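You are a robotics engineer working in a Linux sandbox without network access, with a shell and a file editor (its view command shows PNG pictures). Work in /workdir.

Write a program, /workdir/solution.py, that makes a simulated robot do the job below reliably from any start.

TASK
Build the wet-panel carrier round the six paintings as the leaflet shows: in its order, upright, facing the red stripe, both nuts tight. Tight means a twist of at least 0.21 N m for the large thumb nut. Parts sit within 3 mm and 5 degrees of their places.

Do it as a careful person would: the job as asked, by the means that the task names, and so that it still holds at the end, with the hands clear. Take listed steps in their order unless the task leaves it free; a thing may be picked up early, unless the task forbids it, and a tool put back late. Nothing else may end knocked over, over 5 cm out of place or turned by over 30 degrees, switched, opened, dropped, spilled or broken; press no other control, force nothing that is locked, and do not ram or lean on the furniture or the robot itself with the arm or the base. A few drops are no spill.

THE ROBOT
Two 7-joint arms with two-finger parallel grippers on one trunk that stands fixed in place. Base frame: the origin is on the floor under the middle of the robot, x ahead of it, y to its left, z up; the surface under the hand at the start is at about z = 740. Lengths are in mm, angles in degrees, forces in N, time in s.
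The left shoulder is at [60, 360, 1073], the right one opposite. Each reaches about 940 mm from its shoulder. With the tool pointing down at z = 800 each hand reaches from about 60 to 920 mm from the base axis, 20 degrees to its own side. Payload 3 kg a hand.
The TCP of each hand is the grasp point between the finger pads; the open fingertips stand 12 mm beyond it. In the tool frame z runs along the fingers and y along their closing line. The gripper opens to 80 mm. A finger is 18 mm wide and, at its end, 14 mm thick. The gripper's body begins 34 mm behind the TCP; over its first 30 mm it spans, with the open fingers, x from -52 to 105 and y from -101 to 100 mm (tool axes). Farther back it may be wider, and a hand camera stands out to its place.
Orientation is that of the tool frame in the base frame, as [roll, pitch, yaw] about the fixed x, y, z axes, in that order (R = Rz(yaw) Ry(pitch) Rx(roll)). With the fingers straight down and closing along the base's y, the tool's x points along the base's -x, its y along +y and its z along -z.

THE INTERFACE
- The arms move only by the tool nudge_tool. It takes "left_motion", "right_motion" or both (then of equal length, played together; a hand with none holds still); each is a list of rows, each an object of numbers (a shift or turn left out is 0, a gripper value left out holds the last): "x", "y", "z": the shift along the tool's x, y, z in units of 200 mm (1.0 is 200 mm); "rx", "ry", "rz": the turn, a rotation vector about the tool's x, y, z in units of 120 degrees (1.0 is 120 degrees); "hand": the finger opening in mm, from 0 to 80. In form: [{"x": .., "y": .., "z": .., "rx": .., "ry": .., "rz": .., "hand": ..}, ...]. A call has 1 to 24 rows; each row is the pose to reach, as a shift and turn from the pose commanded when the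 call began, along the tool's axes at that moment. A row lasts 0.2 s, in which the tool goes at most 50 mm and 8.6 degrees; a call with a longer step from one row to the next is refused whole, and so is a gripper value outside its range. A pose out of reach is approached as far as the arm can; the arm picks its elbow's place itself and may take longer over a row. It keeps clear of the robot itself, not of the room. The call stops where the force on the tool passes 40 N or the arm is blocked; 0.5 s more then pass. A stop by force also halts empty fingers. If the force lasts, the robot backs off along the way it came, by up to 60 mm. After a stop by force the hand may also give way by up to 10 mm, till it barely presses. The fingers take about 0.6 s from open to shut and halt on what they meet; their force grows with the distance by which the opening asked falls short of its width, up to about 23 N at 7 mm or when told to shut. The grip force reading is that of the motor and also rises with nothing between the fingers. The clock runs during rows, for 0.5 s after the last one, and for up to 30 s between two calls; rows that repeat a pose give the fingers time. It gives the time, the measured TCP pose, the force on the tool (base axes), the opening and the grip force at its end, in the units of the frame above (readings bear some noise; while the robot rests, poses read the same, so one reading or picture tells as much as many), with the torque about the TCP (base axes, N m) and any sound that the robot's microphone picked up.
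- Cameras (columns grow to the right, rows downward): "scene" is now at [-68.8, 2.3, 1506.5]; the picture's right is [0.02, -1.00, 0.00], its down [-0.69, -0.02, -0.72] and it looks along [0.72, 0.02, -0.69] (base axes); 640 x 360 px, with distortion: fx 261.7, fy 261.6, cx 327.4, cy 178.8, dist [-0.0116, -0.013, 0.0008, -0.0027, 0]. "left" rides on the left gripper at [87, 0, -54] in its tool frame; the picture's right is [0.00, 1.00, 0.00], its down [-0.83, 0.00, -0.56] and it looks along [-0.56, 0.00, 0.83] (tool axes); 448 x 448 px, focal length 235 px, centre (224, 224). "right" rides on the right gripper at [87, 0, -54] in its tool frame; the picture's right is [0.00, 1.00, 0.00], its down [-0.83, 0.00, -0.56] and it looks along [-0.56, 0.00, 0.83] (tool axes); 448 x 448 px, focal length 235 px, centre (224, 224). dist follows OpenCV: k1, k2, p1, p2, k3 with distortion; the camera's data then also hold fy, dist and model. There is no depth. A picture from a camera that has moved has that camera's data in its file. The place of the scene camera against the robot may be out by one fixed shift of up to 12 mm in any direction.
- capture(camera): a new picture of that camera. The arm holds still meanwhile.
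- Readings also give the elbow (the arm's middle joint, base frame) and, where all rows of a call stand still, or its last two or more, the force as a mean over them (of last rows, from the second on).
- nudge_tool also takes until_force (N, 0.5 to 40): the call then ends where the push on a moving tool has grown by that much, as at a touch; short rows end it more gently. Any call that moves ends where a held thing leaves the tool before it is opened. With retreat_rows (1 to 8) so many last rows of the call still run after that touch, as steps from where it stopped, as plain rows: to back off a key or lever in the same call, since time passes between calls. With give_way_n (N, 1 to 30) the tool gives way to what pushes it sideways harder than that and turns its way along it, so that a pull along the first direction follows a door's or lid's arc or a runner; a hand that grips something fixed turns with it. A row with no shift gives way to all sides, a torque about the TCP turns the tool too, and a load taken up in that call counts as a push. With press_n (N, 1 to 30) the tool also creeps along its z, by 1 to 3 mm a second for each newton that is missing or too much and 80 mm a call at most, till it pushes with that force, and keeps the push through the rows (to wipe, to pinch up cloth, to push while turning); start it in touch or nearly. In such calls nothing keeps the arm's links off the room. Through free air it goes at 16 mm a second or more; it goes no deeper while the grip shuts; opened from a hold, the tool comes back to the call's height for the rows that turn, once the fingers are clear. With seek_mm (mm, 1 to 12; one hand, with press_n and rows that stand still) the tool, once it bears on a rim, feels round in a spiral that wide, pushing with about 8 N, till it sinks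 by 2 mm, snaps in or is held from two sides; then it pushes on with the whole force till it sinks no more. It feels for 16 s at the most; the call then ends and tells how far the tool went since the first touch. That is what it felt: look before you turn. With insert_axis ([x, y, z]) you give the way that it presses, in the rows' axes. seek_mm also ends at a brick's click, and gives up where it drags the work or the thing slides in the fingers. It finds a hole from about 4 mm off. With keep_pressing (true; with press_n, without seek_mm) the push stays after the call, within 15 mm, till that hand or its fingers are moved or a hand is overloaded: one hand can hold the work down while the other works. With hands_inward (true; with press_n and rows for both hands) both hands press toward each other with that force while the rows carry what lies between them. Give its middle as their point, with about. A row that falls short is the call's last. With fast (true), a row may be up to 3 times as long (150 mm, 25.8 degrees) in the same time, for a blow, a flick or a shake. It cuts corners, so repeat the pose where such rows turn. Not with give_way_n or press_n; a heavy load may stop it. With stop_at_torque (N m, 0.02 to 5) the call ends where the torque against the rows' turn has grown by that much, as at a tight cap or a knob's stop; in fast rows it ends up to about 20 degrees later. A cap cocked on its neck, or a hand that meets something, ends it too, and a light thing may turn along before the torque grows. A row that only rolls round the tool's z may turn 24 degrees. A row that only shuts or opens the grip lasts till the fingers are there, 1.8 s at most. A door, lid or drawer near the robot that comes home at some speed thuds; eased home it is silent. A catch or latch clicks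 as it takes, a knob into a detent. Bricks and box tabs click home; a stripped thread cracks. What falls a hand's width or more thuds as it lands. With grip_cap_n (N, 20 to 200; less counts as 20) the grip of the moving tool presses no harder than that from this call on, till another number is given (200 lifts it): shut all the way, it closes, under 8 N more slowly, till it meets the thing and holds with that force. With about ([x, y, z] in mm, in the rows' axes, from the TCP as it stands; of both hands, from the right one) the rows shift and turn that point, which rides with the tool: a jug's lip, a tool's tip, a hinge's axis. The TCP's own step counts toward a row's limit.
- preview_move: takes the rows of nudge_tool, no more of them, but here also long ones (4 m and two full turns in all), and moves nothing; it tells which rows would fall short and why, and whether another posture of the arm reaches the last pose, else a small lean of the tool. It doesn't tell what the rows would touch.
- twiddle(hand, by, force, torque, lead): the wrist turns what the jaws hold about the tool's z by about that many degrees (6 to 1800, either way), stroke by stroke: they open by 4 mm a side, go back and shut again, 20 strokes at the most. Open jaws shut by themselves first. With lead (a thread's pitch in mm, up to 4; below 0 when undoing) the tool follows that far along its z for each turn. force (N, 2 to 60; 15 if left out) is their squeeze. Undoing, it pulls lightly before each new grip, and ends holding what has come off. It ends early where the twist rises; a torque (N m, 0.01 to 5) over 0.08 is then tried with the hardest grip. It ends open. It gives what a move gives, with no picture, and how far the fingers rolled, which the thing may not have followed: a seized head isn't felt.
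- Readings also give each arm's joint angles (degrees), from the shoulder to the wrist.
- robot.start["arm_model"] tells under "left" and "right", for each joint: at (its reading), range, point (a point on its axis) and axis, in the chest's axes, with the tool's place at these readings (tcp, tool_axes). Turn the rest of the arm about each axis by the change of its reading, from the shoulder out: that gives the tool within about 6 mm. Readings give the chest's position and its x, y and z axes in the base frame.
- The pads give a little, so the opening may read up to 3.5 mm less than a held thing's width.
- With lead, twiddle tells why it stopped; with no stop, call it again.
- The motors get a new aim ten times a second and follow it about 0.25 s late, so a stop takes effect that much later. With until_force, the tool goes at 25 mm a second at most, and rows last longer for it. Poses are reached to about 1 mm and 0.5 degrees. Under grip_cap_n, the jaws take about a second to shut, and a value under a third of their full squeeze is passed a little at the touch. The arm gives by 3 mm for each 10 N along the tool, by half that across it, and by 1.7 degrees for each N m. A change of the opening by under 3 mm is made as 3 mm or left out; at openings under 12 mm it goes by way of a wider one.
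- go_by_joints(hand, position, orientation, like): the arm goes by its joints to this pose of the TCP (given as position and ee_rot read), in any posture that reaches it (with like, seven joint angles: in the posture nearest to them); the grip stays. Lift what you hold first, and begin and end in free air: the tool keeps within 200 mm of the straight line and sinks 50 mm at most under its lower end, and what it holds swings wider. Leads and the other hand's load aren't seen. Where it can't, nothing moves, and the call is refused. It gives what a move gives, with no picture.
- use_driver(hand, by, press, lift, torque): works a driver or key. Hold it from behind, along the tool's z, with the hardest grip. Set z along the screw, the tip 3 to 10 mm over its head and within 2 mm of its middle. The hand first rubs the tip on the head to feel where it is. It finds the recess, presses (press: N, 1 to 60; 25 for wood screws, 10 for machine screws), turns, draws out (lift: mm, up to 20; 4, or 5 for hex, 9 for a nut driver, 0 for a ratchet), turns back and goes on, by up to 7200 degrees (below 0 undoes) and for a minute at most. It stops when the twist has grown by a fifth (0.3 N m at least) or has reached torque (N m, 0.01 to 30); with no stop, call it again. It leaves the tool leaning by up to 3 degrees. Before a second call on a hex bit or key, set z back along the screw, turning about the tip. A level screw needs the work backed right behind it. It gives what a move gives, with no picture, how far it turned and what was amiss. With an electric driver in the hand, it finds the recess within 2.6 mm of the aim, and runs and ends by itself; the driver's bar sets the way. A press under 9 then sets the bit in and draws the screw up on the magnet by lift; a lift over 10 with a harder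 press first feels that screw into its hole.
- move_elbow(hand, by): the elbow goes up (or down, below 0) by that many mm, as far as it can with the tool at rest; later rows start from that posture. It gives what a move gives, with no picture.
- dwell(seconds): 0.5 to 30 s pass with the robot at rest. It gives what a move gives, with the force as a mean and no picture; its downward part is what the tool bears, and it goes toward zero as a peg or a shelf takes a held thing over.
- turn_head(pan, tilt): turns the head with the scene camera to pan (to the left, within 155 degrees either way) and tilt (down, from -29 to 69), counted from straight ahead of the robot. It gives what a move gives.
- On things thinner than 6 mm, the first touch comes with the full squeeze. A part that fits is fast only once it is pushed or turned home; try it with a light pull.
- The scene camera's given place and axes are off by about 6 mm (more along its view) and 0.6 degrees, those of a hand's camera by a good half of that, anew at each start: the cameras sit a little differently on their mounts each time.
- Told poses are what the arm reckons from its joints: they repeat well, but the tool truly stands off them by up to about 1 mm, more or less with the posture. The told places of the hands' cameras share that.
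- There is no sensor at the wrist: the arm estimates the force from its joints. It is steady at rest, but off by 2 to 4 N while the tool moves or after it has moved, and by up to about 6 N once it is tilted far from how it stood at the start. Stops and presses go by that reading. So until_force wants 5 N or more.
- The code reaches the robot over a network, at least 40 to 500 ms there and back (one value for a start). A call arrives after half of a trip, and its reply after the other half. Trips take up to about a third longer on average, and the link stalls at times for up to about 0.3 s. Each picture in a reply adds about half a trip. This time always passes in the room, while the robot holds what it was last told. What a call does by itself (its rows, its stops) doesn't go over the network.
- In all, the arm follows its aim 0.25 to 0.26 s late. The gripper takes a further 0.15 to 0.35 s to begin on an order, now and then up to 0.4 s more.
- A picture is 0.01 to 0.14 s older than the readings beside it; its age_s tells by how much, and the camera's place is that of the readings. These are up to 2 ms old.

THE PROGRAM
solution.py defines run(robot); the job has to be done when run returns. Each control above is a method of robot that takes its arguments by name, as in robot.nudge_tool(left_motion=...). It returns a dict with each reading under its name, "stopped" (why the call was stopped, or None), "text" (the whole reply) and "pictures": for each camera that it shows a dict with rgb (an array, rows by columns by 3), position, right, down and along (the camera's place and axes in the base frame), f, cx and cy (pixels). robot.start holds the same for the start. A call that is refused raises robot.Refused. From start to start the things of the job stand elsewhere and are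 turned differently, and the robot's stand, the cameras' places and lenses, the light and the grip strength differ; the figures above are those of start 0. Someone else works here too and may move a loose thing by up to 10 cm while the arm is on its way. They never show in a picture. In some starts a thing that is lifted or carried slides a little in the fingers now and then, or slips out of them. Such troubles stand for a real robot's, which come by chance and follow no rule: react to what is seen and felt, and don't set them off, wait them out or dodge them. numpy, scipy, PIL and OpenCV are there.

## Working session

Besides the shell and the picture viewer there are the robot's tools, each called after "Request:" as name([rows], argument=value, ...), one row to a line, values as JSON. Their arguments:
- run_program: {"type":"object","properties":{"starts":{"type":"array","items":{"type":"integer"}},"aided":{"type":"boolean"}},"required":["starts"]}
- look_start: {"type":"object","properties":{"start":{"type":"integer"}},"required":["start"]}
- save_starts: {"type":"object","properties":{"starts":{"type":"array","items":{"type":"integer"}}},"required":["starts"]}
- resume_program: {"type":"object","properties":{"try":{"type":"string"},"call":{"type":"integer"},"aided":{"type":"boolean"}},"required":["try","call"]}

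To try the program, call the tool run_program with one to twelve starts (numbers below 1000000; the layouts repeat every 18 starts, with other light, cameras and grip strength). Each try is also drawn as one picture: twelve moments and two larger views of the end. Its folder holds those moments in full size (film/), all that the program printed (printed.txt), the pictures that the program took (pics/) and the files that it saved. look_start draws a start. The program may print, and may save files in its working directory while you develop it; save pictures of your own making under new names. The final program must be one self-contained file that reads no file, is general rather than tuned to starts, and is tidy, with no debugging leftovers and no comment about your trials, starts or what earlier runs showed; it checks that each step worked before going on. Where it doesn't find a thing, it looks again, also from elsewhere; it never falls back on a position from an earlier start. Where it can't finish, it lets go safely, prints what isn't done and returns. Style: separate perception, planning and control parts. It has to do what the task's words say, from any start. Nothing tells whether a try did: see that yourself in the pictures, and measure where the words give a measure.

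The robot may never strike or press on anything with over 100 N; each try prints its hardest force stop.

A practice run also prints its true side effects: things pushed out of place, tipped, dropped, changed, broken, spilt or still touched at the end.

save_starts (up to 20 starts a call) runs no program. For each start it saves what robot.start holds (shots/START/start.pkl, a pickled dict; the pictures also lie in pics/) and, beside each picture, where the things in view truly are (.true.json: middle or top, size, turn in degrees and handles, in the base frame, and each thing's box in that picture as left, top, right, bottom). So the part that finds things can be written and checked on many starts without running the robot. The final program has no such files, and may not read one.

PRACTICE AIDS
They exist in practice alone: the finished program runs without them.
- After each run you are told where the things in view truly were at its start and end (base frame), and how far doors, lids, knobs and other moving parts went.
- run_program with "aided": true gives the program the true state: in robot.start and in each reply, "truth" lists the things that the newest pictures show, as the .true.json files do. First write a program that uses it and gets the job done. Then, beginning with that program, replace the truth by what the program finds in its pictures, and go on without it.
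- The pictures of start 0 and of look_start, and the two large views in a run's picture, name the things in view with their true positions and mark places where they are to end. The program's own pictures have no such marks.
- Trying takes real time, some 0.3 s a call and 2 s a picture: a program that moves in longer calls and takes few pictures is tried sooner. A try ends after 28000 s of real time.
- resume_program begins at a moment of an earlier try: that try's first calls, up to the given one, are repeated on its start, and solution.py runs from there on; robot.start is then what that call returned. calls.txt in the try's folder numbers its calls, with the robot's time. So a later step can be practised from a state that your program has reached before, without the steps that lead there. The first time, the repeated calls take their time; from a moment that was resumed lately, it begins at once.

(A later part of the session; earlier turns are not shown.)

```bash
cd /workdir; cat src/a_model.py src/b_vision.py
```

```text
"""Builds the wet-panel carrier round its six paintings, as the leaflet shows.

Parts of the program:
  models      the shapes of the parts and of the hand
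  perception  finds the parts in pictures and fits their poses to the edges seen
  planning    reach, clearance and the choice of grips and of the place to work at
  control     arm and gripper moves
  the job     the leaflet's steps, each one checked before the next begins

Lengths are in mm and angles in degrees, unless a name or a comment says otherwise.
"""
import copy
import itertools
from collections import Counter, namedtuple

import cv2
import numpy as np
from scipy.ndimage import gaussian_filter1d, map_coordinates
from scipy.optimize import linear_sum_assignment
from scipy.spatial import cKDTree
from scipy.spatial.transform import Rotation

# =====================================================================================
# Models
# =====================================================================================

X, Y, Z = np.eye(3)
HANDS = ("left", "right")
TABLE = 740.0


def unit(v):
    return v / np.linalg.norm(v, axis=-1, keepdims=True)


def wrap(angle, period=360.0):
    return (angle + period / 2) % period - period / 2


def frame(x=0.0, y=0.0, z=0.0, yaw=0.0, pitch=0.0, roll=0.0):
    angles = np.radians([yaw, pitch, roll])
    (cy, cp, cr), (sy, sp, sr) = np.cos(angles).tolist(), np.sin(angles).tolist()
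    return np.array([[cy * cp, cy * sp * sr - sy * cr, cy * sp * cr + sy * sr, x],
                     [sy * cp, sy * sp * sr + cy * cr, sy * sp * cr - cy * sr, y],
                     [-sp, cp * sr, cp * cr, z], [0, 0, 0, 1]])


def from_twist(twist):
    """Pose from a shift and a rotation vector (degrees)."""
    pose = np.eye(4)
    pose[:3, :3] = Rotation.from_rotvec(twist[3:], degrees=True).as_matrix()
    pose[:3, 3] = twist[:3]
    return pose


def to_twist(pose):
    return np.r_[pose[:3, 3], Rotation.from_matrix(pose[:3, :3]).as_rotvec(degrees=True)]


def inverse(pose):
    back = np.eye(4)
    back[:3, :3] = pose[:3, :3].T
    back[:3, 3] = -pose[:3, :3].T @ pose[:3, 3]
    return back


def apply(pose, points):
    return np.asarray(points, float) @ pose[:3, :3].T + pose[:3, 3]


def yaw_of(pose):
    return np.degrees(np.arctan2(pose[1, 0], pose[0, 0]))


def tilt_of(pose):
    """Angle between a part's own upward axis and the vertical."""
    return np.degrees(np.arccos(np.clip(pose[2, 2], -1, 1)))


def upright(pose):
    return frame(*pose[:3, 3], yaw_of(pose))


def raised(pose, height):
    return frame(z=height) @ pose


class Shape:
    """A part as solid boxes, which hide things, and short pieces of edge, which show in pictures.

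    A piece has a middle, a direction, a length, the way to its darker side if that is
    known, and a radius if it is the axis of a round bar, of which the outline shows.
    """

    PIECE = 11.0

    def __init__(self):
        self.boxes = np.zeros((0, 2, 3))
        self.pieces = np.zeros((0, 11))
        self.outer = None

    def solid(self, low, high):
        self.boxes = np.concatenate([self.boxes, [np.sort([low, high], axis=0)]])
        return self

    def edge(self, start, end, dark=(0, 0, 0), radius=0.0):
        start, end = np.array(start, float), np.array(end, float)
        length = np.linalg.norm(end - start)
        count = int(np.ceil(length / self.PIECE))
        rows = [np.r_[start + (end - start) * (i + 0.5) / count, (end - start) / length, length / count, dark, radius]
                for i in range(count)]
        self.pieces = np.vstack([self.pieces, rows])
        return self

    def outline(self, corners, dark_inside=False):
        corners = np.array(corners, float)
        for start, end in zip(corners, np.roll(corners, -1, axis=0)):
            self.edge(start, end, unit(corners.mean(0) - (start + end) / 2) * dark_inside)
        return self

    def rectangle(self, x0, x1, y0, y1, z, dark_inside=False):
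        return self.outline([(x0, y0, z), (x1, y0, z), (x1, y1, z), (x0, y1, z)], dark_inside)

    def circle(self, x, y, z, radius, count, dark_inside=False):
        angles = np.arange(count) * 2 * np.pi / count
        reach = radius * (1 + 1 / np.cos(np.pi / count)) / 2
        return self.outline([(x + reach * np.cos(a), y + reach * np.sin(a), z) for a in angles], dark_inside)

    def block(self, x0, x1, y0, y1, z0, z1):
        self.solid((x0, y0, z0), (x1, y1, z1))
        self.rectangle(x0, x1, y0, y1, z0).rectangle(x0, x1, y0, y1, z1)
        for x, y in itertools.product((x0, x1), (y0, y1)):
            self.edge((x, y, z0), (x, y, z1))
        return self

    def round_bar(self, start, end, radius):
        return self.edge(start, end, radius=radius).edge(start, end, radius=-radius)

    def within(self, *boxes):
        """Sets the boxes that a hand has to keep clear of, where they differ from the solid ones."""
        self.outer = np.array(boxes, float)
        return self

    @property
    def hull(self):
        return self.boxes if self.outer is None else self.outer

    @property
    def bounds(self):
        return self.boxes[:, 0].min(0), self.boxes[:, 1].max(0)


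# Each part has its origin in the middle of the face that it stands on. The floor's stripe and the
# painted side of a panel look along -y, the grooves of a wall along +x.
FLOOR_TOP = 15.0
ROD_X, ROD_TOP = 101.0, 153.0
WALL_X = 77.6
WALL_HEIGHT, TENON = 108.0, 9.0
GROOVE_Y = 63.0 - 18.0 * np.arange(8)
GROOVE_WIDTH, GROOVE_MOUTH, GROOVE_DEPTH = 4.9, 6.2, 6.0
PAINTING_HEIGHT, GUARD_HEIGHT = 100.0, 36.0
BAR_HEIGHT, BAR_PAD, PLATE_HEIGHT, HANDLE_HEIGHT, NUT_HEIGHT = 12.0, 4.0, 5.0, 55.0, 14.0
GRIP_RADIUS, GRIP_HEIGHT = 6.2, 46.5
BAR_SEAT, HANDLE_SEAT, NUT_SEAT, THREAD_START = 119.0, 131.0, 136.0, 143.0
STAND_HEIGHT = 16.0
SLOT_Y, SLOT_FLOOR = (-80.0, -40.0, 20.0, 80.0), 5.0


def floor_shape():
    shape = Shape().block(-116, 116, -83, 83, 0, FLOOR_TOP)
    for side in (-1, 1):
        shape.rectangle(side * WALL_X - 4.35, side * WALL_X + 4.35, -50.3, 50.3, FLOOR_TOP, dark_inside=True)
        shape.solid((side * ROD_X - 2.1, -2.1, FLOOR_TOP), (side * ROD_X + 2.1, 2.1, ROD_TOP))
        shape.round_bar((side * ROD_X, 0, FLOOR_TOP), (side * ROD_X, 0, ROD_TOP - 2), 3.0)
    shape.edge((-60, -74, FLOOR_TOP), (60, -74, FLOOR_TOP), dark=-Y)
    return shape.within(shape.boxes[0], *[((x - 3, -3, 0), (x + 3, 3, ROD_TOP)) for x in (-ROD_X, ROD_X)])


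def wall_shape():
    root = 8 - GROOVE_DEPTH
    shape = Shape().solid((-8, -76, 0), (root, 76, WALL_HEIGHT)).block(-4, 4, -50, 50, -TENON, 0)
    limits = np.r_[-76, np.sort(np.r_[GROOVE_Y - GROOVE_WIDTH / 2, GROOVE_Y + GROOVE_WIDTH / 2]), 76]
    for z in (0, WALL_HEIGHT):
        shape.edge((-8, -76, z), (-8, 76, z)).edge((-8, -76, z), (8, -76, z)).edge((-8, 76, z), (8, 76, z))
    for y in (-76, 76):
        shape.edge((-8, y, 0), (-8, y, WALL_HEIGHT))
    for y0, y1 in limits.reshape(-1, 2):
        shape.solid((root, y0, 0), (8, y1, WALL_HEIGHT))
        shape.edge((8, y0, 0), (8, y1, 0)).edge((8, y0, WALL_HEIGHT), (8, y1, WALL_HEIGHT))
        for y, outward in ((y0, -Y), (y1, Y)):
            shape.edge((8, y, 0), (8, y, WALL_HEIGHT))
            if abs(y) < 76:
                lip = y - outward[1] * (GROOVE_MOUTH - GROOVE_WIDTH) / 2
                shape.edge((root, lip, WALL_HEIGHT), (8, lip, WALL_HEIGHT), dark=outward)
    for y in GROOVE_Y:
        shape.edge((root, y - GROOVE_WIDTH / 2, WALL_HEIGHT), (root, y + GROOVE_WIDTH / 2, WALL_HEIGHT), dark=X)
    return shape.within(((-8, -76, 0), (8, 76, WALL_HEIGHT)), ((-4, -50, -TENON), (4, 50, 0)))


def bar_shape():
    shape = Shape().block(-116, 116, -24, 24, BAR_PAD, BAR_HEIGHT).solid((-60, -18, 0), (60, 18, BAR_PAD))
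    for side in (-1, 1):
        shape.circle(side * ROD_X, 0, BAR_HEIGHT, 3.8, 8)
    return shape


def handle_shape():
    shape = Shape().block(-116, 116, -13, 13, 0, PLATE_HEIGHT)
    axis = GRIP_HEIGHT
    shape.round_bar((-34, 0, axis), (34, 0, axis), GRIP_RADIUS).solid((-50, -4.9, axis - 4.9), (50, 4.9, axis + 4.9))
    for side in (-1, 1):
        shape.circle(side * ROD_X, 0, PLATE_HEIGHT, 3.8, 8)
        shape.solid((side * 44, -6, PLATE_HEIGHT), (side * 57, 6, axis))
    return shape.within(shape.boxes[0], ((-57, -7, 0), (57, 7, HANDLE_HEIGHT)))


def nut_shape():
    shape = Shape().solid((-12.8, -5.3, 0), (12.8, 5.3, NUT_HEIGHT)).solid((-5.3, -12.8, 0), (5.3, 12.8, NUT_HEIGHT))
    shape.solid((-9.8, -9.8, 0), (9.8, 9.8, NUT_HEIGHT))
    shape.circle(0, 0, NUT_HEIGHT, 3.0, 8, dark_inside=True).circle(0, 0, NUT_HEIGHT, 13.8, 16).circle(0, 0, 4, 13.8, 16)
    return shape.round_bar((0, 0, 5), (0, 0, NUT_HEIGHT - 1), 14.0).within(((-14, -14, 0), (14, 14, NUT_HEIGHT)))


def leaflet_shape():
    sheet, shape = frame(0, -97, 0, roll=-30), Shape()
    for x0, x1, low, high in ((-210, 210, 8, 305), (93, 190, 18, 85)):
        shape.outline(apply(sheet, [(x0, 0, low), (x1, 0, low), (x1, 0, high), (x0, 0, high)]))
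    for height in (100, 188):
        shape.edge(*apply(sheet, [(-200, 0, height), (200, 0, height)]))
    steps = apply(sheet, np.linspace(0, 310, 9)[:, None] * Z)
    for lower, upper in zip(steps, steps[1:]):
        shape.solid((-208, upper[1] + 2, lower[2]), (208, 97, upper[2] - 6))
    return shape.within(*[((-214, lower[1], lower[2]), (214, 97, upper[2])) for lower, upper in zip(steps, steps[1:])])


SHAPES = {
    "leaflet": leaflet_shape(),
    "floor": floor_shape(),
    "wall": wall_shape(),
    "guard": Shape().block(-75, 75, -2, 2, 0, GUARD_HEIGHT),
    "painting": Shape().block(-75, 75, -2, 2, 0, PAINTING_HEIGHT),
    "bar": bar_shape(),
    "handle": handle_shape(),
    "nut": nut_shape(),
    "stand": Shape().block(-22, 22, -65, 65, 0, STAND_HEIGHT),
    "rack": Shape().block(-60, 60, -95, 95, 0, 20),
}

# The hand camera in the tool frame: picture's right, picture's down, line of sight, place.
CAMERA_MOUNT = np.array([[0, -0.8274, -0.5616, 86.6], [1, 0, 0, 0], [0, -0.5616, 0.8274, -53.6], [0, 0, 0, 1]])


def finger_boxes(gap):
    """The two fingers in the tool frame: pads, sloping shanks and roots."""
    boxes = []
    for side in (-1, 1):
        for half, inner, outer, top, bottom in ((9.2, 0, 14.5, -8, 12), (10, 4, 21, -16, -6), (11, 8, 28, -25, -14), (13, 8, 38, -46, -23)):
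            boxes.append(np.sort([(-half, side * (gap / 2 + inner), top), (half, side * (gap / 2 + outer), bottom)], 0))
    return np.array(boxes)


# Palm (lower and upper), wrist, camera and the camera's strut.
PALM_BOXES = np.array([[(-21, -102, -60), (21, 102, -34)], [(-28, -102, -104), (28, 102, -60)],
                       [(-48, -66, -215), (48, 66, -104)], [(74, -16, -86), (113, 16, -46)],
                       [(25, -8, -102), (90, 8, -62)]], float)


class Posed:
    """Something whose pose can be fitted by twists about its own axes, or about the pads if it is held."""

    held = False

    def shift(self, twist):
        if self.held:
            self.pose = pads(self.pose) @ from_twist(twist) @ inverse(pads(self.pose)) @ self.pose
        else:
            self.pose = self.pose @ from_twist(twist)

    def shift_since(self, pose):
        return to_twist(inverse(pads(pose)) @ self.pose @ inverse(pose) @ pads(pose) if self.held else inverse(pose) @ self.pose)


def pads(pose):
    """The tool's frame, turned about the closing line till its z points to the foot of a part held at this pose."""
    return frame(pitch=np.degrees(np.arctan2(-pose[0, 2], -pose[2, 2])))


class Part(Posed):
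    """A thing on the table: its pose counts from its parent, which is another part, a hand's name or None."""

    def __init__(self, kind, pose, parent=None, name=None):
        self.kind, self.shape, self.pose, self.parent = kind, SHAPES[kind], pose, parent
        self.name = name or kind

    def __deepcopy__(self, memo):
        return Part(self.kind, self.pose, copy.deepcopy(self.parent, memo), self.name)

    def world(self, tools=None):
        """Pose in the base frame; tools gives the poses of the hands by name."""
        if self.parent is None:
            return self.pose
        if isinstance(self.parent, Part):
            return self.parent.world(tools) @ self.pose
        return tools[self.parent] @ self.pose

    def attach(self, parent, tools=None):
        """Let the part ride with another parent from now on, where it is."""
        pose = self.world(tools)
        self.parent, self.pose = parent, np.eye(4)
        self.pose = inverse(self.world(tools)) @ pose

    @property
    def held(self):
        return self.parent in HANDS

    @property
    def holder(self):
        """The name of the hand that carries the part, or None."""
        return self.parent.holder if isinstance(self.parent, Part) else self.parent

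    @property
    def base(self):
        """The part that stands on the table and bears this one."""
        return self.parent.base if isinstance(self.parent, Part) else self

    def rides_on(self, other):
        return self is other or (isinstance(self.parent, Part) and self.parent.rides_on(other))


# =====================================================================================
# Perception: fitting poses to edges
# =====================================================================================

class Camera(Posed):
    """What has been learnt about how a camera sits on its mount, as a pose in its told frame."""

    def __init__(self, name):
        self.name, self.pose = name, np.eye(4)


class View(Posed):
    """One picture, with the state of both hands at its time."""

    def __init__(self, camera, picture, tools, gaps):
        self.camera, self.tools, self.gaps = camera, dict(tools), dict(gaps)
        self.focal = np.array([picture["f"], picture.get("fy", picture["f"])], float)
        self.centre = np.array([picture["cx"], picture["cy"]], float) - 0.5
        rgb = np.asarray(picture["rgb"])
        if "dist" in picture:
            matrix = np.array([[self.focal[0], 0, self.centre[0]], [0, self.focal[1], self.centre[1]], [0, 0, 1]])
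            rgb = cv2.undistort(rgb, matrix, np.asarray(picture["dist"], float))
        self.rgb = rgb.astype(np.float32)
        self.size = np.array(rgb.shape[1::-1])
        self.told = camera_pose(picture)
        self.pose = np.eye(4)
        self.free = np.ones(rgb.shape[:2], bool)
        if camera.name in HANDS:
            self.tools[camera.name] = self.told @ inverse(CAMERA_MOUNT)
            self._mask_fingers()

    @property
    def eye(self):
        """The camera's pose: as told, with the mount's correction and this picture's own."""
        return self.told @ self.camera.pose @ self.pose

    def project(self, points, eye=None):
        local = apply(inverse(self.eye if eye is None else eye), points)
        depth = np.maximum(local[..., 2], 1.0)
        return local[..., :2] / depth[..., None] * self.focal + self.centre, depth

    def shows(self, pixels, margin=3):
        inside = ((pixels >= margin) & (pixels < self.size - 1 - margin)).all(-1)
        index = np.where(inside[..., None], np.round(pixels), 0).astype(int)
        return inside & self.free[index[..., 1], index[..., 0]]

    def sample(self, pixels, image=None):
        flat = np.asarray(pixels, np.float32).reshape(len(pixels), -1, 2)
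        values = cv2.remap(self.rgb if image is None else image, flat[..., 0], flat[..., 1], cv2.INTER_LINEAR,
                           borderMode=cv2.BORDER_REPLICATE)
        return values.reshape(pixels.shape[:-1] + values.shape[2:])

    def _mask_fingers(self):
        mask = np.zeros(self.free.shape, np.uint8)
        for box in finger_boxes(self.gaps[self.camera.name]):
            pixels, _ = self.project(box_corners(box), CAMERA_MOUNT @ self.camera.pose)
            cv2.fillConvexPoly(mask, cv2.convexHull(np.round(pixels).astype(np.int32)), 1)
        mask[-40:] = 1
        self.free = cv2.dilate(mask, np.ones((7, 7), np.uint8)) == 0


def camera_pose(picture):
    pose = np.eye(4)
    pose[:3, :3] = Rotation.from_matrix(np.column_stack([picture[k] for k in ("right", "down", "along")])).as_matrix()
    pose[:3, 3] = picture["position"]
    return pose


def box_corners(box):
    return np.array(list(itertools.product(*box.T)))


def hidden(points, view, parts):
    """Which of the points lie behind a part or behind the other hand."""
    solids = [(part.world(view.tools), part.shape.boxes) for part in parts]
    solids += [(view.tools[hand], np.concatenate([finger_boxes(view.gaps[hand]), PALM_BOXES]))
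               for hand in HANDS if hand != view.camera.name]
    blocked = np.zeros(len(points), bool)
    for pose, boxes in solids:
        back = inverse(pose)
        start = apply(back, points)
        ray = apply(back, view.eye[:3, 3]) - start
        ray[np.abs(ray) < 1e-6] = 1e-6
        hull = np.array([[boxes[:, 0].min(0), boxes[:, 1].max(0)]])
        near = np.flatnonzero(crosses(start, ray, hull) & ~blocked)
        blocked[near] = crosses(start[near], ray[near], boxes + [[0.15], [-0.15]])
    return blocked


def crosses(start, ray, boxes):
    ends = (boxes[None] - start[:, None, None]) / ray[:, None, None]
    enter, leave = ends.min(2).max(2), ends.max(2).min(2)
    return ((enter < leave) & (leave > 0) & (enter < 1)).any(1)


class Edges:
    """The pieces of edge that a view should show, and the contrast found across each of them."""

    STEP = 0.5

    def __init__(self, view, parts, scene, reach):
        self.view, self.parts = view, parts
        eye = view.eye[:3, 3]
        columns = []
        for index, part in enumerate(parts):
            pose, pieces = part.world(view.tools), part.shape.pieces
            middle, along = apply(pose, pieces[:, :3]), pieces[:, 3:6] @ pose[:3, :3].T
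            middle += pieces[:, 10:] * unit(np.cross(along, eye - middle) + 1e-9)
            columns.append(np.c_[middle, along * pieces[:, 6:7], pieces[:, 7:10] @ pose[:3, :3].T,
                                 apply(inverse(pose), middle), np.full(len(pieces), index)])
        table = np.vstack(columns)
        pixel, depth = view.project(table[:, :3])
        span = view.project(table[:, :3] + table[:, 3:6] / 2)[0] - view.project(table[:, :3] - table[:, 3:6] / 2)[0]
        length = np.linalg.norm(span, axis=1)
        keep = np.flatnonzero((depth > 25) & (length > 1.5) & view.shows(pixel - span * 0.4) & view.shows(pixel + span * 0.4))
        for shift in (-0.3, 0.3):
            keep = keep[~hidden(table[keep, :3] + shift * table[keep, 3:6], view, scene)]
        table, self.pixel, span, length = table[keep], pixel[keep], span[keep], length[keep]
        self.local, self.owner = table[:, 9:12], table[:, 12].astype(int)
        self.normal = span[:, ::-1] * [1, -1] / length[:, None]
        self.offsets = np.arange(-reach, reach + 0.1, self.STEP)
        self.weight = np.minimum(length / 8, 1.0)
        self.contrast = np.zeros((len(keep), len(self.offsets)))
        if len(keep):
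            self.weight *= np.where(self._crowded(), 0.15, 1.0)
            darker = ((view.project(table[:, :3] + table[:, 6:9])[0] - self.pixel) * self.normal).sum(1)
            self.contrast = self._contrast(span, np.sign(np.round(darker, 2)))

    def _crowded(self):
        """Pieces that run so close beside another that the two blur into one."""
        first, second = cKDTree(self.pixel).query_pairs(9.0, output_type="ndarray").T
        across = np.abs(((self.pixel[first] - self.pixel[second]) * self.normal[first]).sum(1))
        close = (np.abs((self.normal[first] * self.normal[second]).sum(1)) > 0.95) & (across < 2.6) & (across > 0.15)
        crowded = np.zeros(len(self.pixel), bool)
        crowded[first[close]] = crowded[second[close]] = True
        return crowded

    def _contrast(self, span, darker):
        offsets = np.arange(self.offsets[0] - 2.5, self.offsets[-1] + 2.6, self.STEP)
        grid = (self.pixel[:, None, None] + offsets[None, :, None, None] * self.normal[:, None, None]
                + np.linspace(-0.38, 0.38, 7)[None, None, :, None] * span[:, None, None])
        profile = self.view.sample(grid).mean(2)
        slope = gaussian_filter1d(profile, 0.6 / self.STEP, axis=1, order=1)[:, 5:-5] / self.STEP
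        light, warm, green = np.moveaxis(slope @ OPPONENT, -1, 0)
        contrast = np.sqrt(light ** 2 + warm ** 2 + green ** 2)
        contrast *= np.where(light * darker[:, None] > 0, 0.2, 1.0)
        return contrast * np.sqrt(150 / (profile.mean((1, 2))[:, None] + 25))

    def misfit(self):
        """Where the pieces are now expected, as offsets from where they were looked for, and in the room."""
        points = np.zeros_like(self.local)
        for index, part in enumerate(self.parts):
            mine = self.owner == index
            points[mine] = apply(part.world(self.view.tools), self.local[mine])
        return ((self.view.project(points)[0] - self.pixel) * self.normal).sum(1), points

    def jacobian(self, points, item):
        """Change of those offsets with a twist of a part, a camera's mount or a view."""
        view, eye = self.view, self.view.eye
        local = apply(inverse(eye), points)
        scaled = self.normal * view.focal / local[:, 2:]
        gradient = np.c_[scaled, -(scaled * local[:, :2]).sum(1) / local[:, 2]] @ eye[:3, :3].T
        if isinstance(item, Part):
            pose = view.tools[item.parent] @ pads(item.pose) if item.held else item.world(view.tools)
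            gradient *= np.array([part.rides_on(item) for part in self.parts])[self.owner][:, None]
        else:
            pose = eye
            gradient *= -float(item is view or item is view.camera)
        return np.c_[gradient @ pose[:3, :3], np.radians(np.cross(points - pose[:3, 3], gradient)) @ pose[:3, :3]]

    def nearest(self, expected, tolerance):
        """Offset and sureness of the edge in the picture that best answers each piece."""
        contrast = self.contrast
        peak = (contrast[:, 1:-1] >= contrast[:, :-2]) & (contrast[:, 1:-1] > contrast[:, 2:])
        closeness = np.exp(-0.5 * ((self.offsets[1:-1] - expected[:, None]) / tolerance) ** 2)
        best = np.argmax(peak * np.sqrt(contrast[:, 1:-1]) * sureness(contrast[:, 1:-1]) * closeness, axis=1) + 1
        rows = np.arange(len(best))
        before, at, after = (contrast[rows, best + k] for k in (-1, 0, 1))
        fine = np.clip(0.5 * (after - before) / np.maximum(2 * at - before - after, 1e-6), -0.5, 0.5)
        return self.offsets[best] + fine * self.STEP, sureness(at) * peak[rows, best - 1]


OPPONENT = np.array([[0.33, 0.8, 0.6], [0.34, 0.0, -1.2], [0.33, -0.8, 0.6]], np.float32)


def sureness(contrast):
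    return contrast ** 2 / (contrast ** 2 + 25.0)


def moving_parts(scene, items):
    return [part for part in scene if any(part.rides_on(item) for item in items)]


def search(views, scene, part, spans, steps):
    """Moves the part to the best pose on a grid of twists in its own frame."""
    axes = [np.arange(-round(span / step), round(span / step) + 1) * step if span else [0.0]
            for span, step in zip(spans, steps)]
    twists = np.array(list(itertools.product(*axes)), np.float32)
    total = np.zeros(len(twists))
    for view in views:
        probe = Edges(view, moving_parts(scene, [part]), scene, 1)
        if not len(probe.pixel):
            continue
        rates = np.abs(probe.jacobian(probe.misfit()[1], part))
        edges = Edges(view, probe.parts, scene, int(np.clip(np.percentile(rates @ spans, 90) + 2, 4, 45)))
        rates = edges.jacobian(edges.misfit()[1], part).astype(np.float32) / edges.STEP
        blur = max(np.median(np.abs(rates) @ (np.array(steps) * (np.array(spans) > 0))) * 0.25, 0.7)
        answer = gaussian_filter1d(sureness(edges.contrast / 1.5), blur, axis=1)
        answer = (answer - answer.mean(1, keepdims=True)) * edges.weight[:, None]
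        answer[:, [0, -1]] = 0
        last = answer.shape[1] - 1
        for piece, rate in zip(answer, rates):
            total += piece[np.clip(twists @ rate + (last / 2 + 0.5), 0, last).astype(int)]
    part.shift(twists[np.argmax(total - 1e-6 * np.abs(twists).sum(1))].astype(float))


def refine(views, scene, freedoms, steady=(), tolerances=(2.0, 1.0, 0.7)):
    """Fits poses to the edges. freedoms gives, for each part, camera or view, how far its six values may be off.

    Parts in steady are taken as known and help to place the cameras.
    Returns the standard error left in each of those values.
    """
    items = list(freedoms)
    parts = moving_parts(scene, [item for item in items if isinstance(item, Part)] + list(steady))
    starts = [item.pose for item in items]
    spread = np.concatenate([freedoms[item] for item in items]).astype(float)
    loose = spread > 0
    prior = 1 / spread[loose] ** 2
    for tolerance in tolerances:
        all_edges = [Edges(view, parts, scene, int(2.5 * tolerance + 2)) for view in views]
        for _ in range(3):
            matrix = np.diag(prior)
            vector = -prior * np.concatenate([item.shift_since(start) for start, item in zip(starts, items)])[loose]
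            for edges in all_edges:
                if not len(edges.pixel):
                    continue
                expected, points = edges.misfit()
                found, sure = edges.nearest(expected, tolerance * 1.5)
                error = found - expected
                weight = edges.weight * sure / (1 + (error / (0.7 * tolerance)) ** 2) ** 2 / 0.5 ** 2
                rates = np.hstack([edges.jacobian(points, item) for item in items])[:, loose]
                matrix += rates.T @ (rates * weight[:, None])
                vector += rates.T @ (weight * error)
            step = np.zeros(len(spread))
            step[loose] = np.linalg.solve(matrix, vector)
            for item, twist in zip(items, step.reshape(-1, 6)):
                item.shift(twist)
    errors = np.zeros(len(spread))
    errors[loose] = np.sqrt(np.diag(np.linalg.inv(matrix)))
    return dict(zip(items, errors.reshape(-1, 6)))


def support(views, scene, part):
    """The share of a part's edges that the views bear out, and how many pieces of edge they should show."""
    agreed = expected = 0.0
    for view in views:
        edges = Edges(view, [part], scene, 3)
        if len(edges.pixel):
            found, sure = edges.nearest(np.zeros(len(edges.pixel)), 1.0)
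            agreed += (edges.weight * np.minimum(1.4 * sure, 1) * np.exp(-0.5 * (found / 0.8) ** 2)).sum()
            expected += edges.weight.sum()
    return agreed / max(expected, 1.0), expected
```

```bash
cd /workdir; cat src/c_finding.py
```

```text
# =====================================================================================
# Perception: finding the things on the table
# =====================================================================================

class Overhead:
    """What several views agree on at a given height, as maps seen from above.

    A cell holds a level edge's strength times the cosine and sine of twice its direction,
    so that clutter cancels out, and how far it stands out by the warm colour of wood.
    """

    CELL = 3.0

    def __init__(self, views, area, known, farthest=750.0):
        self.views, self.low, self.farthest = views, np.array(area[0], float), farthest
        self.count = np.ceil((np.array(area[1]) - self.low) / self.CELL).astype(int)
        self.masks = [uncovered(view, known).astype(np.float32) for view in views]
        self.levels = {}

    def level(self, height):
        if height not in self.levels:
            xs, ys = np.meshgrid(*[low + (np.arange(2 * count) - 0.5) * self.CELL / 2
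                                   for low, count in zip(self.low, self.count)], indexing="ij")
            points = np.stack([xs, ys, np.full(xs.shape, TABLE + height)], -1)
            total, weights = 0.0, 0.6
            for view, mask in zip(self.views, self.masks):
                pixels, depth = view.project(points)
                distance = np.linalg.norm(points - view.eye[:3, 3], axis=-1)
                weight = view.sample(pixels, mask) * view.shows(pixels) * np.clip((self.farthest - distance) / 250, 0, 1)
                total = total + weight[..., None] * self._features(view.sample(pixels), depth / view.focal[0])
                weights = weights + weight
            agreed = cv2.resize((total / weights[..., None]).astype(np.float32), tuple(self.count[::-1]),
                                interpolation=cv2.INTER_AREA)
            edges, warm = agreed[..., :2], np.maximum(agreed[..., 2] - 0.3, 0)
            self.levels[height] = np.dstack([cv2.GaussianBlur(edges, (0, 0), 0.6) - 0.7 * cv2.GaussianBlur(edges, (0, 0), 3.5),
                                             cv2.GaussianBlur(warm, (0, 0), 1.0) - cv2.GaussianBlur(warm, (0, 0), 9.0)])
        return self.levels[height]

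    def _features(self, image, pixel_size):
        smooth = cv2.GaussianBlur(image @ OPPONENT, (0, 0), 0.7)
        along_x, along_y = (cv2.Sobel(smooth, cv2.CV_32F, *order, scale=0.125) for order in ((0, 1), (1, 0)))
        xx, yy, xy = ((a * b).sum(-1) for a, b in ((along_x, along_x), (along_y, along_y), (along_x, along_y)))
        light = np.abs(smooth[..., 0]) + 25
        contrast = np.sqrt((xx + yy) * 150 / light) * pixel_size / (self.CELL / 2)
        strength = sureness(contrast / 1.6) / (xx + yy + 1e-6)
        return np.dstack([(yy - xx) * strength, -2 * xy * strength, np.clip(smooth[..., 1] / light * 6 - 0.5, 0, 1)])

    def likely_poses(self, group, count, yaws):
        """The poses on the table at which a group of parts fits best, the best first."""
        marks = landmarks(group)
        pad = int(np.linalg.norm(marks[:, :2], axis=1).max() / self.CELL) + 2
        maps = {height: np.pad(self.level(height), ((pad, pad), (pad, pad), (0, 0))) for height in set(marks[:, 2])}
        peaks = []
        for yaw in yaws:
            cells = np.round(apply(frame(yaw=yaw), marks[:, :3])[:, :2] / self.CELL).astype(int) + pad
            score, answers = np.zeros(self.count, np.float32), {}
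            for (i, j), (height, direction) in zip(cells, marks[:, 2:]):
                if (height, direction) not in answers:
                    twice = np.radians(2 * (direction + yaw))
                    answers[height, direction] = maps[height] @ np.float32(Z if direction < 0 else [np.cos(twice), np.sin(twice), 0])
                score += answers[height, direction][i:i + self.count[0], j:j + self.count[1]]
            tops = np.argwhere(score >= cv2.dilate(score, np.ones((7, 7), np.uint8)))
            tops = tops[np.argsort(-score[tuple(tops.T)])[:count]]
            peaks += [(score[i, j], *(self.low + np.array([i, j]) * self.CELL), yaw) for i, j in tops]
        chosen = []
        for _, *peak in sorted(peaks, reverse=True):
            if all(np.hypot(peak[0] - x, peak[1] - y) > 14 or abs(wrap(peak[2] - yaw)) > 15 for x, y, yaw in chosen):
                chosen.append(peak)
            if len(chosen) == count:
                break
        return [frame(x, y, TABLE, yaw) for x, y, yaw in chosen]


def uncovered(view, parts):
    """The pixels of a view that show neither the fingers nor one of the parts."""
    mask = np.zeros(view.free.shape, np.uint8)
    for part in parts:
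        for box in part.shape.boxes if part.kind == "leaflet" else part.shape.hull:
            pixels, depth = view.project(apply(part.world(view.tools), box_corners(box)))
            if depth.min() > 20:
                cv2.fillConvexPoly(mask, cv2.convexHull(np.round(pixels).astype(np.int32)), 1)
    return view.free & (cv2.dilate(mask, np.ones((3, 3), np.uint8)) == 0)


WOOD = {"wall": list(itertools.product([0], np.linspace(-70, 70, 13), (20, 64, WALL_HEIGHT))),
        "stand": list(itertools.product((-15, 15), np.linspace(-58, 58, 9), [STAND_HEIGHT])),
        "bar": list(itertools.product(np.linspace(-108, 108, 9), (-16, 16), [BAR_HEIGHT]))}


def landmarks(group):
    """What shows of a group from above, in its first part's frame: x, y, z and an edge's direction, or -1 for wood."""
    poses = [inverse(group[0].world()) @ part.world() for part in group]
    solids = np.concatenate([np.sort(apply(pose, part.shape.boxes), axis=1) for pose, part in zip(poses, group)])
    marks = []
    for pose, part in zip(poses, group):
        marks += [(*apply(pose, point), -1) for point in WOOD.get(part.kind, ())]
        pieces = part.shape.pieces
        for piece in pieces[(np.abs(pieces[:, 5]) < 0.1) & ((pieces[:, 6] > 6.2) | (part.kind != "wall"))]:
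            along = pose[:3, :3] @ piece[3:6]
            across = np.cross(along, Z)
            middle = apply(pose, piece[:3]) + piece[10] * across
            probes = middle + [[-1.5], [1.5]] * across + (0.5 + abs(piece[10])) * Z
            if not ((probes[:, None] < solids[:, 1]).all(2) & (probes[:, None, :2] > solids[:, 0, :2]).all(2)).any():
                marks.append((*middle, np.round(np.degrees(np.arctan2(along[1], along[0]))) % 180))
    return np.round(marks, 1)


def new_group(kind):
    """A thing as it stands at the start: the part that is on the table, followed by those that it holds."""
    base = Part(kind, frame(z=TABLE))
    if kind == "stand":
        return [base, Part("wall", frame(z=STAND_HEIGHT), base)]
    if kind == "rack":
        return [base] + [Part("painting" if slot else "guard", frame(0, y, SLOT_FLOOR), base) for slot, y in enumerate(SLOT_Y)]
    return [base]


MOUNT_SLACK = (3, 3, 4.5, 0.35, 0.35, 0.35)
VIEW_SLACK = (0.5, 0.5, 0.5, 0.06, 0.06, 0.06)
TURNS = {"nut": [0], "rack": range(0, 360, 4), "leaflet": range(-130, -49, 2)}


def sliding(part, shift=3.0, turn=2.0):
    """How far the six values of a part that stands on the table may be off."""
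    return shift, shift, 0, 0, 0, turn * (part.kind != "nut")


def group_support(views, scene, group):
    """How well the views bear out a group of parts; its weakest member counts half."""
    shares = []
    for part in group:
        share, amount = support(views, scene, part)
        shares.append((share * amount + 0.3 * 5) / (amount + 5))
    return (np.mean(shares) + min(shares)) / 2


def calibrate(views, scene, tolerances):
    """Fits the cameras' mounts together with the things that stand on the table."""
    freedoms = {part: sliding(part, 4, 3) for part in scene if part.parent is None}
    freedoms.update({view.camera: MOUNT_SLACK for view in views})
    refine(views, scene, freedoms, tolerances=tolerances)


def find_floor(views, area):
    """Finds the floor with cameras that aren't calibrated yet, and calibrates them on it."""
    floor, cameras, answers = Part("floor", frame(z=TABLE)), {view.camera for view in views}, []
    for floor.pose in Overhead(views, area, []).likely_poses([floor], 3, range(0, 180, 4)):
        for camera in cameras:
            camera.pose = np.eye(4)
        calibrate(views, [floor], (7, 5, 4, 3, 2, 1))
        answers.append((group_support(views, [floor], [floor]), floor.pose, {camera: camera.pose for camera in cameras}))
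    DEBUG.append(("floor", [a[:2] for a in answers]))  #dbg
    share, floor.pose, mounts = max(answers, key=lambda answer: answer[0])
    for camera in cameras:
        camera.pose = mounts[camera]
    return floor, share


def locate(group, views, known, overhead, tries=4):
    """Puts a group of parts where the views bear it out best, clear of the known ones. Returns that support."""
    base, scene, answers = group[0], known + group, [(0.0, group[0].pose)]
    taken = Solids.of_parts([part for part in known if part.holder is None])
    flips = (0, 180) if base.kind == "stand" else (0,)
    for pose in overhead.likely_poses(group, 60, TURNS.get(base.kind, range(0, 180, 4))):
        for flip in flips:
            base.pose = pose @ frame(yaw=flip)
            if Solids.of_parts(group).gap_to(taken) > -5:
                search(views, scene, base, sliding(base, 6, 4), (1.2, 1.2, 1, 1, 1, 1))
                refine(views, scene, {base: sliding(base)}, tolerances=(1.5, 1.0))
                answers.append((group_support(views, scene, group), base.pose))
        if len(answers) > tries * len(flips) and max(share for share, _ in answers) > 0.62:
            break
    DEBUG.append((base.kind, answers[1:]))  #dbg
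    share, base.pose = max(answers, key=lambda answer: answer[0])
    return share


def colours_at(views, scene, part, points):
    """The colours of points of a part in each view that shows them, and nan in the others."""
    colours = []
    for view in views:
        spots = apply(part.world(view.tools), points)
        pixels, depth = view.project(spots)
        shown = view.shows(pixels) & ~hidden(spots, view, scene) & (depth > 30) & (depth < 750)
        colours.append(np.where(shown[:, None], view.sample(pixels[None])[0], np.nan))
    return np.array(colours)


def known_mean(values, default=0.0):
    values = values[np.isfinite(values)]
    return values.mean() if len(values) > 5 else default


def stripe_lead(views, scene, floor):
    """How much redder the floor is along the edge where its stripe should be than along the opposite one."""
    redness = []
    for y in (-78, 78):
        red, green, _ = colours_at(views, scene, floor, [(x, y, FLOOR_TOP + 0.5) for x in range(-50, 51, 5)]).T
        redness.append(known_mean((red - green) / (red + green + 10)))
    return redness[0] - redness[1]


def groove_lead(views, scene, wall):
    """How much more the face that should be grooved is striped at the grooves' pitch than the other face."""
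    depths = []
    for x in (8.3, -8.3):
        line = [(x, y, z) for z in (40, 60, 80, 100) for y in np.arange(-72, 72, 2.25)]
        light = np.log(colours_at(views, scene, wall, line).sum(2) + 30).reshape(len(views), 4, 8, 8)
        wave = (light * np.exp(2j * np.pi * np.arange(8) / 8)).mean(3).reshape(len(views), -1)
        depths.append(max(abs(known_mean(row)) for row in wave))
    return depths[0] - depths[1]


def facing(views, part, sign):
    """The views that look at one side of a panel from well off its plane."""
    return [view for view in views if sign * unit(apply(inverse(part.world(view.tools)), view.eye[:3, 3]))[1] > 0.2]


def faces_backward(views, scene, painting):
    """Whether the side that should be painted is plain, while the other one shows a picture."""
    spreads = []
    for sign in (-1, 1):
        grid = [(x, 2.3 * sign, z) for x in range(-66, 67, 4) for z in range(56, 95, 4)]
        shown = [colours[colours.max(1) < 250] for colours in colours_at(facing(views, painting, sign), scene, painting, grid)]
        spreads.append([(colours / (colours.sum(1, keepdims=True) + 20)).std(0).sum() for colours in shown if len(colours) > 200])
    painting.spreads = spreads  #dbg
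    return all(spreads) and max(spreads[0]) < 0.028 and min(spreads[1]) > 2.5 * max(spreads[0])


HUES = {"purple": (280, 25), "blue": (216, 20), "green": (112, 28), "yellow": (48, 10), "orange": (25, 8), "red": (1, 10)}


def name_paintings(views, scene, paintings):
    """Names the paintings after their colours, as seen near their tops, where others shine on them least."""
    shares = []
    for painting in paintings:
        colours = [colours_at(views, scene, painting, [(x, 0, PAINTING_HEIGHT + 0.3) for x in range(-70, 71, 2)])]
        for sign in (-1, 1):
            grid = [(x, 2.3 * sign, z) for x in range(-68, 69, 4) for z in range(60, 97, 6)]
            colours.append(colours_at(facing(views, painting, sign), scene, painting, grid))
        colours = np.nan_to_num(np.concatenate([some.reshape(-1, 3) for some in colours]))
        hue, saturation, value = cv2.cvtColor(np.float32(colours[None] / 255), cv2.COLOR_RGB2HSV)[0].T
        weight = np.clip(saturation - 0.12, 0, 0.4) * np.minimum(value * 3, 1)
        shares.append([np.exp(-0.5 * (wrap(hue - middle) / width) ** 2) @ weight / (weight.sum() + 1)
                       for middle, width in HUES.values()])
    rows, columns = linear_sum_assignment(-np.log(np.array(shares) + 0.02))
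    for row, column in zip(rows, columns):
        paintings[row].name = list(HUES)[column] + " painting"
    DEBUG.append(("colours", np.array(shares)))  #dbg
    return np.array(shares)[rows, columns].min()


WORK_AREA = ((300, -740), (1020, 740))
THINGS = ("rack", "rack", "handle", "bar", "stand", "stand", "nut", "nut")
FOUND = 0.55


def turn_round(part):
    part.pose = part.pose @ frame(yaw=180)


def read_details(views, parts):
    """Settles what the outlines leave open: the sides of the stripe, the grooves and the pictures, and the colours.

    Returns whether the stripe and the colours were plain to see.
    """
    floor = next(part for part in parts if part.kind == "floor")
    if stripe_lead(views, parts, floor) < 0:
        turn_round(floor)
    for part in parts:
        if part.kind == "wall" and groove_lead(views, parts, part) < -0.08:
            turn_round(part)
        if part.kind == "painting" and faces_backward(views, parts, part):
            turn_round(part)
    clearness = name_paintings(views, parts, [part for part in parts if part.kind == "painting"])
    DEBUG.append(("details", stripe_lead(views, parts, floor), clearness))  #dbg
    return stripe_lead(views, parts, floor) > 0.04 and clearness > 0.15


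def first_scene(views):
    """All the things of the job as the views show them, and the names of those that they leave in doubt."""
    floor, share = find_floor(views, WORK_AREA)
    parts, doubts = [floor], [] if share >= FOUND else ["floor"]
    for kind in THINGS:
        group = new_group(kind)
        share = locate(group, views, parts, Overhead(views, WORK_AREA, parts))
        if share < FOUND:
            doubts.append(kind)
            continue
        parts += group
        if kind != "nut":
            calibrate(views, parts, (2, 1))
    if not doubts and not read_details(views, parts):
        doubts.append("colours")
    leaflet, middle = new_group("leaflet"), floor.pose[:2, 3]
    if locate(leaflet, views, parts, Overhead(views, (middle + (100, -450), middle + (560, 450)), parts, 1000)) > 0.45:
        parts += leaflet
    return parts, doubts


def table_area(views, parts):
    """The corners of a rectangle that is all table: that round the parts, widened to the table's edges where they show."""
    corners = np.concatenate([apply(part.world(), box_corners(np.array(part.shape.bounds)))[:, :2]
                              for part in parts if part.kind != "leaflet"])
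    inner = np.array([corners.min(0), corners.max(0)])
    area = inner.copy()
    for side, axis in ((0, 0), (0, 1), (1, 1)):
        outward, strip = 2 * side - 1, inner.copy()
        strip[:, axis] = np.sort(inner[side, axis] + outward * np.array([-15, 285]))
        lines = Overhead(views, strip, parts).level(0)[..., 0] * (2 * axis - 1)
        edges = strip[0, axis] + Overhead.CELL * np.flatnonzero(np.percentile(lines, 35, axis=1 - axis) > 0.15)
        if len(edges):
            area[side, axis] = outward * max((outward * edges).min() - 15, outward * inner[side, axis])
    return area


def joint_support(views, scene, parts):
    """The share of the edges of all these parts that the views bear out."""
    shares, amounts = np.transpose([support(views, scene, part) for part in parts])
    return shares @ amounts / max(amounts.sum(), 1.0)


def follow_up(views, parts):
    """Fits the known things anew, and looks all over for those that have gone. Returns the ones not found."""
    gone = []
    for base in [part for part in parts if part.parent is None and part.kind != "leaflet"]:
        group, pose = [base] + [part for part in parts if part.base is base and part is not base], base.pose
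        search(views, parts, base, sliding(base, 9, 5), (1.2, 1.2, 1, 1, 1, 1))
        refine(views, parts, {base: sliding(base)}, tolerances=(1.5, 1.0))
        DEBUG.append(("follow", base.kind, joint_support(views, parts, group)))  #dbg
        if joint_support(views, parts, group) < FOUND:
            base.pose = pose
            gone.append(group)
    for group in list(gone):
        known, pose = [part for part in parts if not any(part in missing for missing in gone)], group[0].pose
        locate(group, views, known, Overhead(views, WORK_AREA, known))
        if joint_support(views, known + group, group) < FOUND:
            group[0].pose = pose
            continue
        gone.remove(group)
        if group[0].kind == "floor" and stripe_lead(views, parts, group[0]) < 0:
            turn_round(group[0])
    return [group[0] for group in gone]


DEBUG = []  #dbg
```

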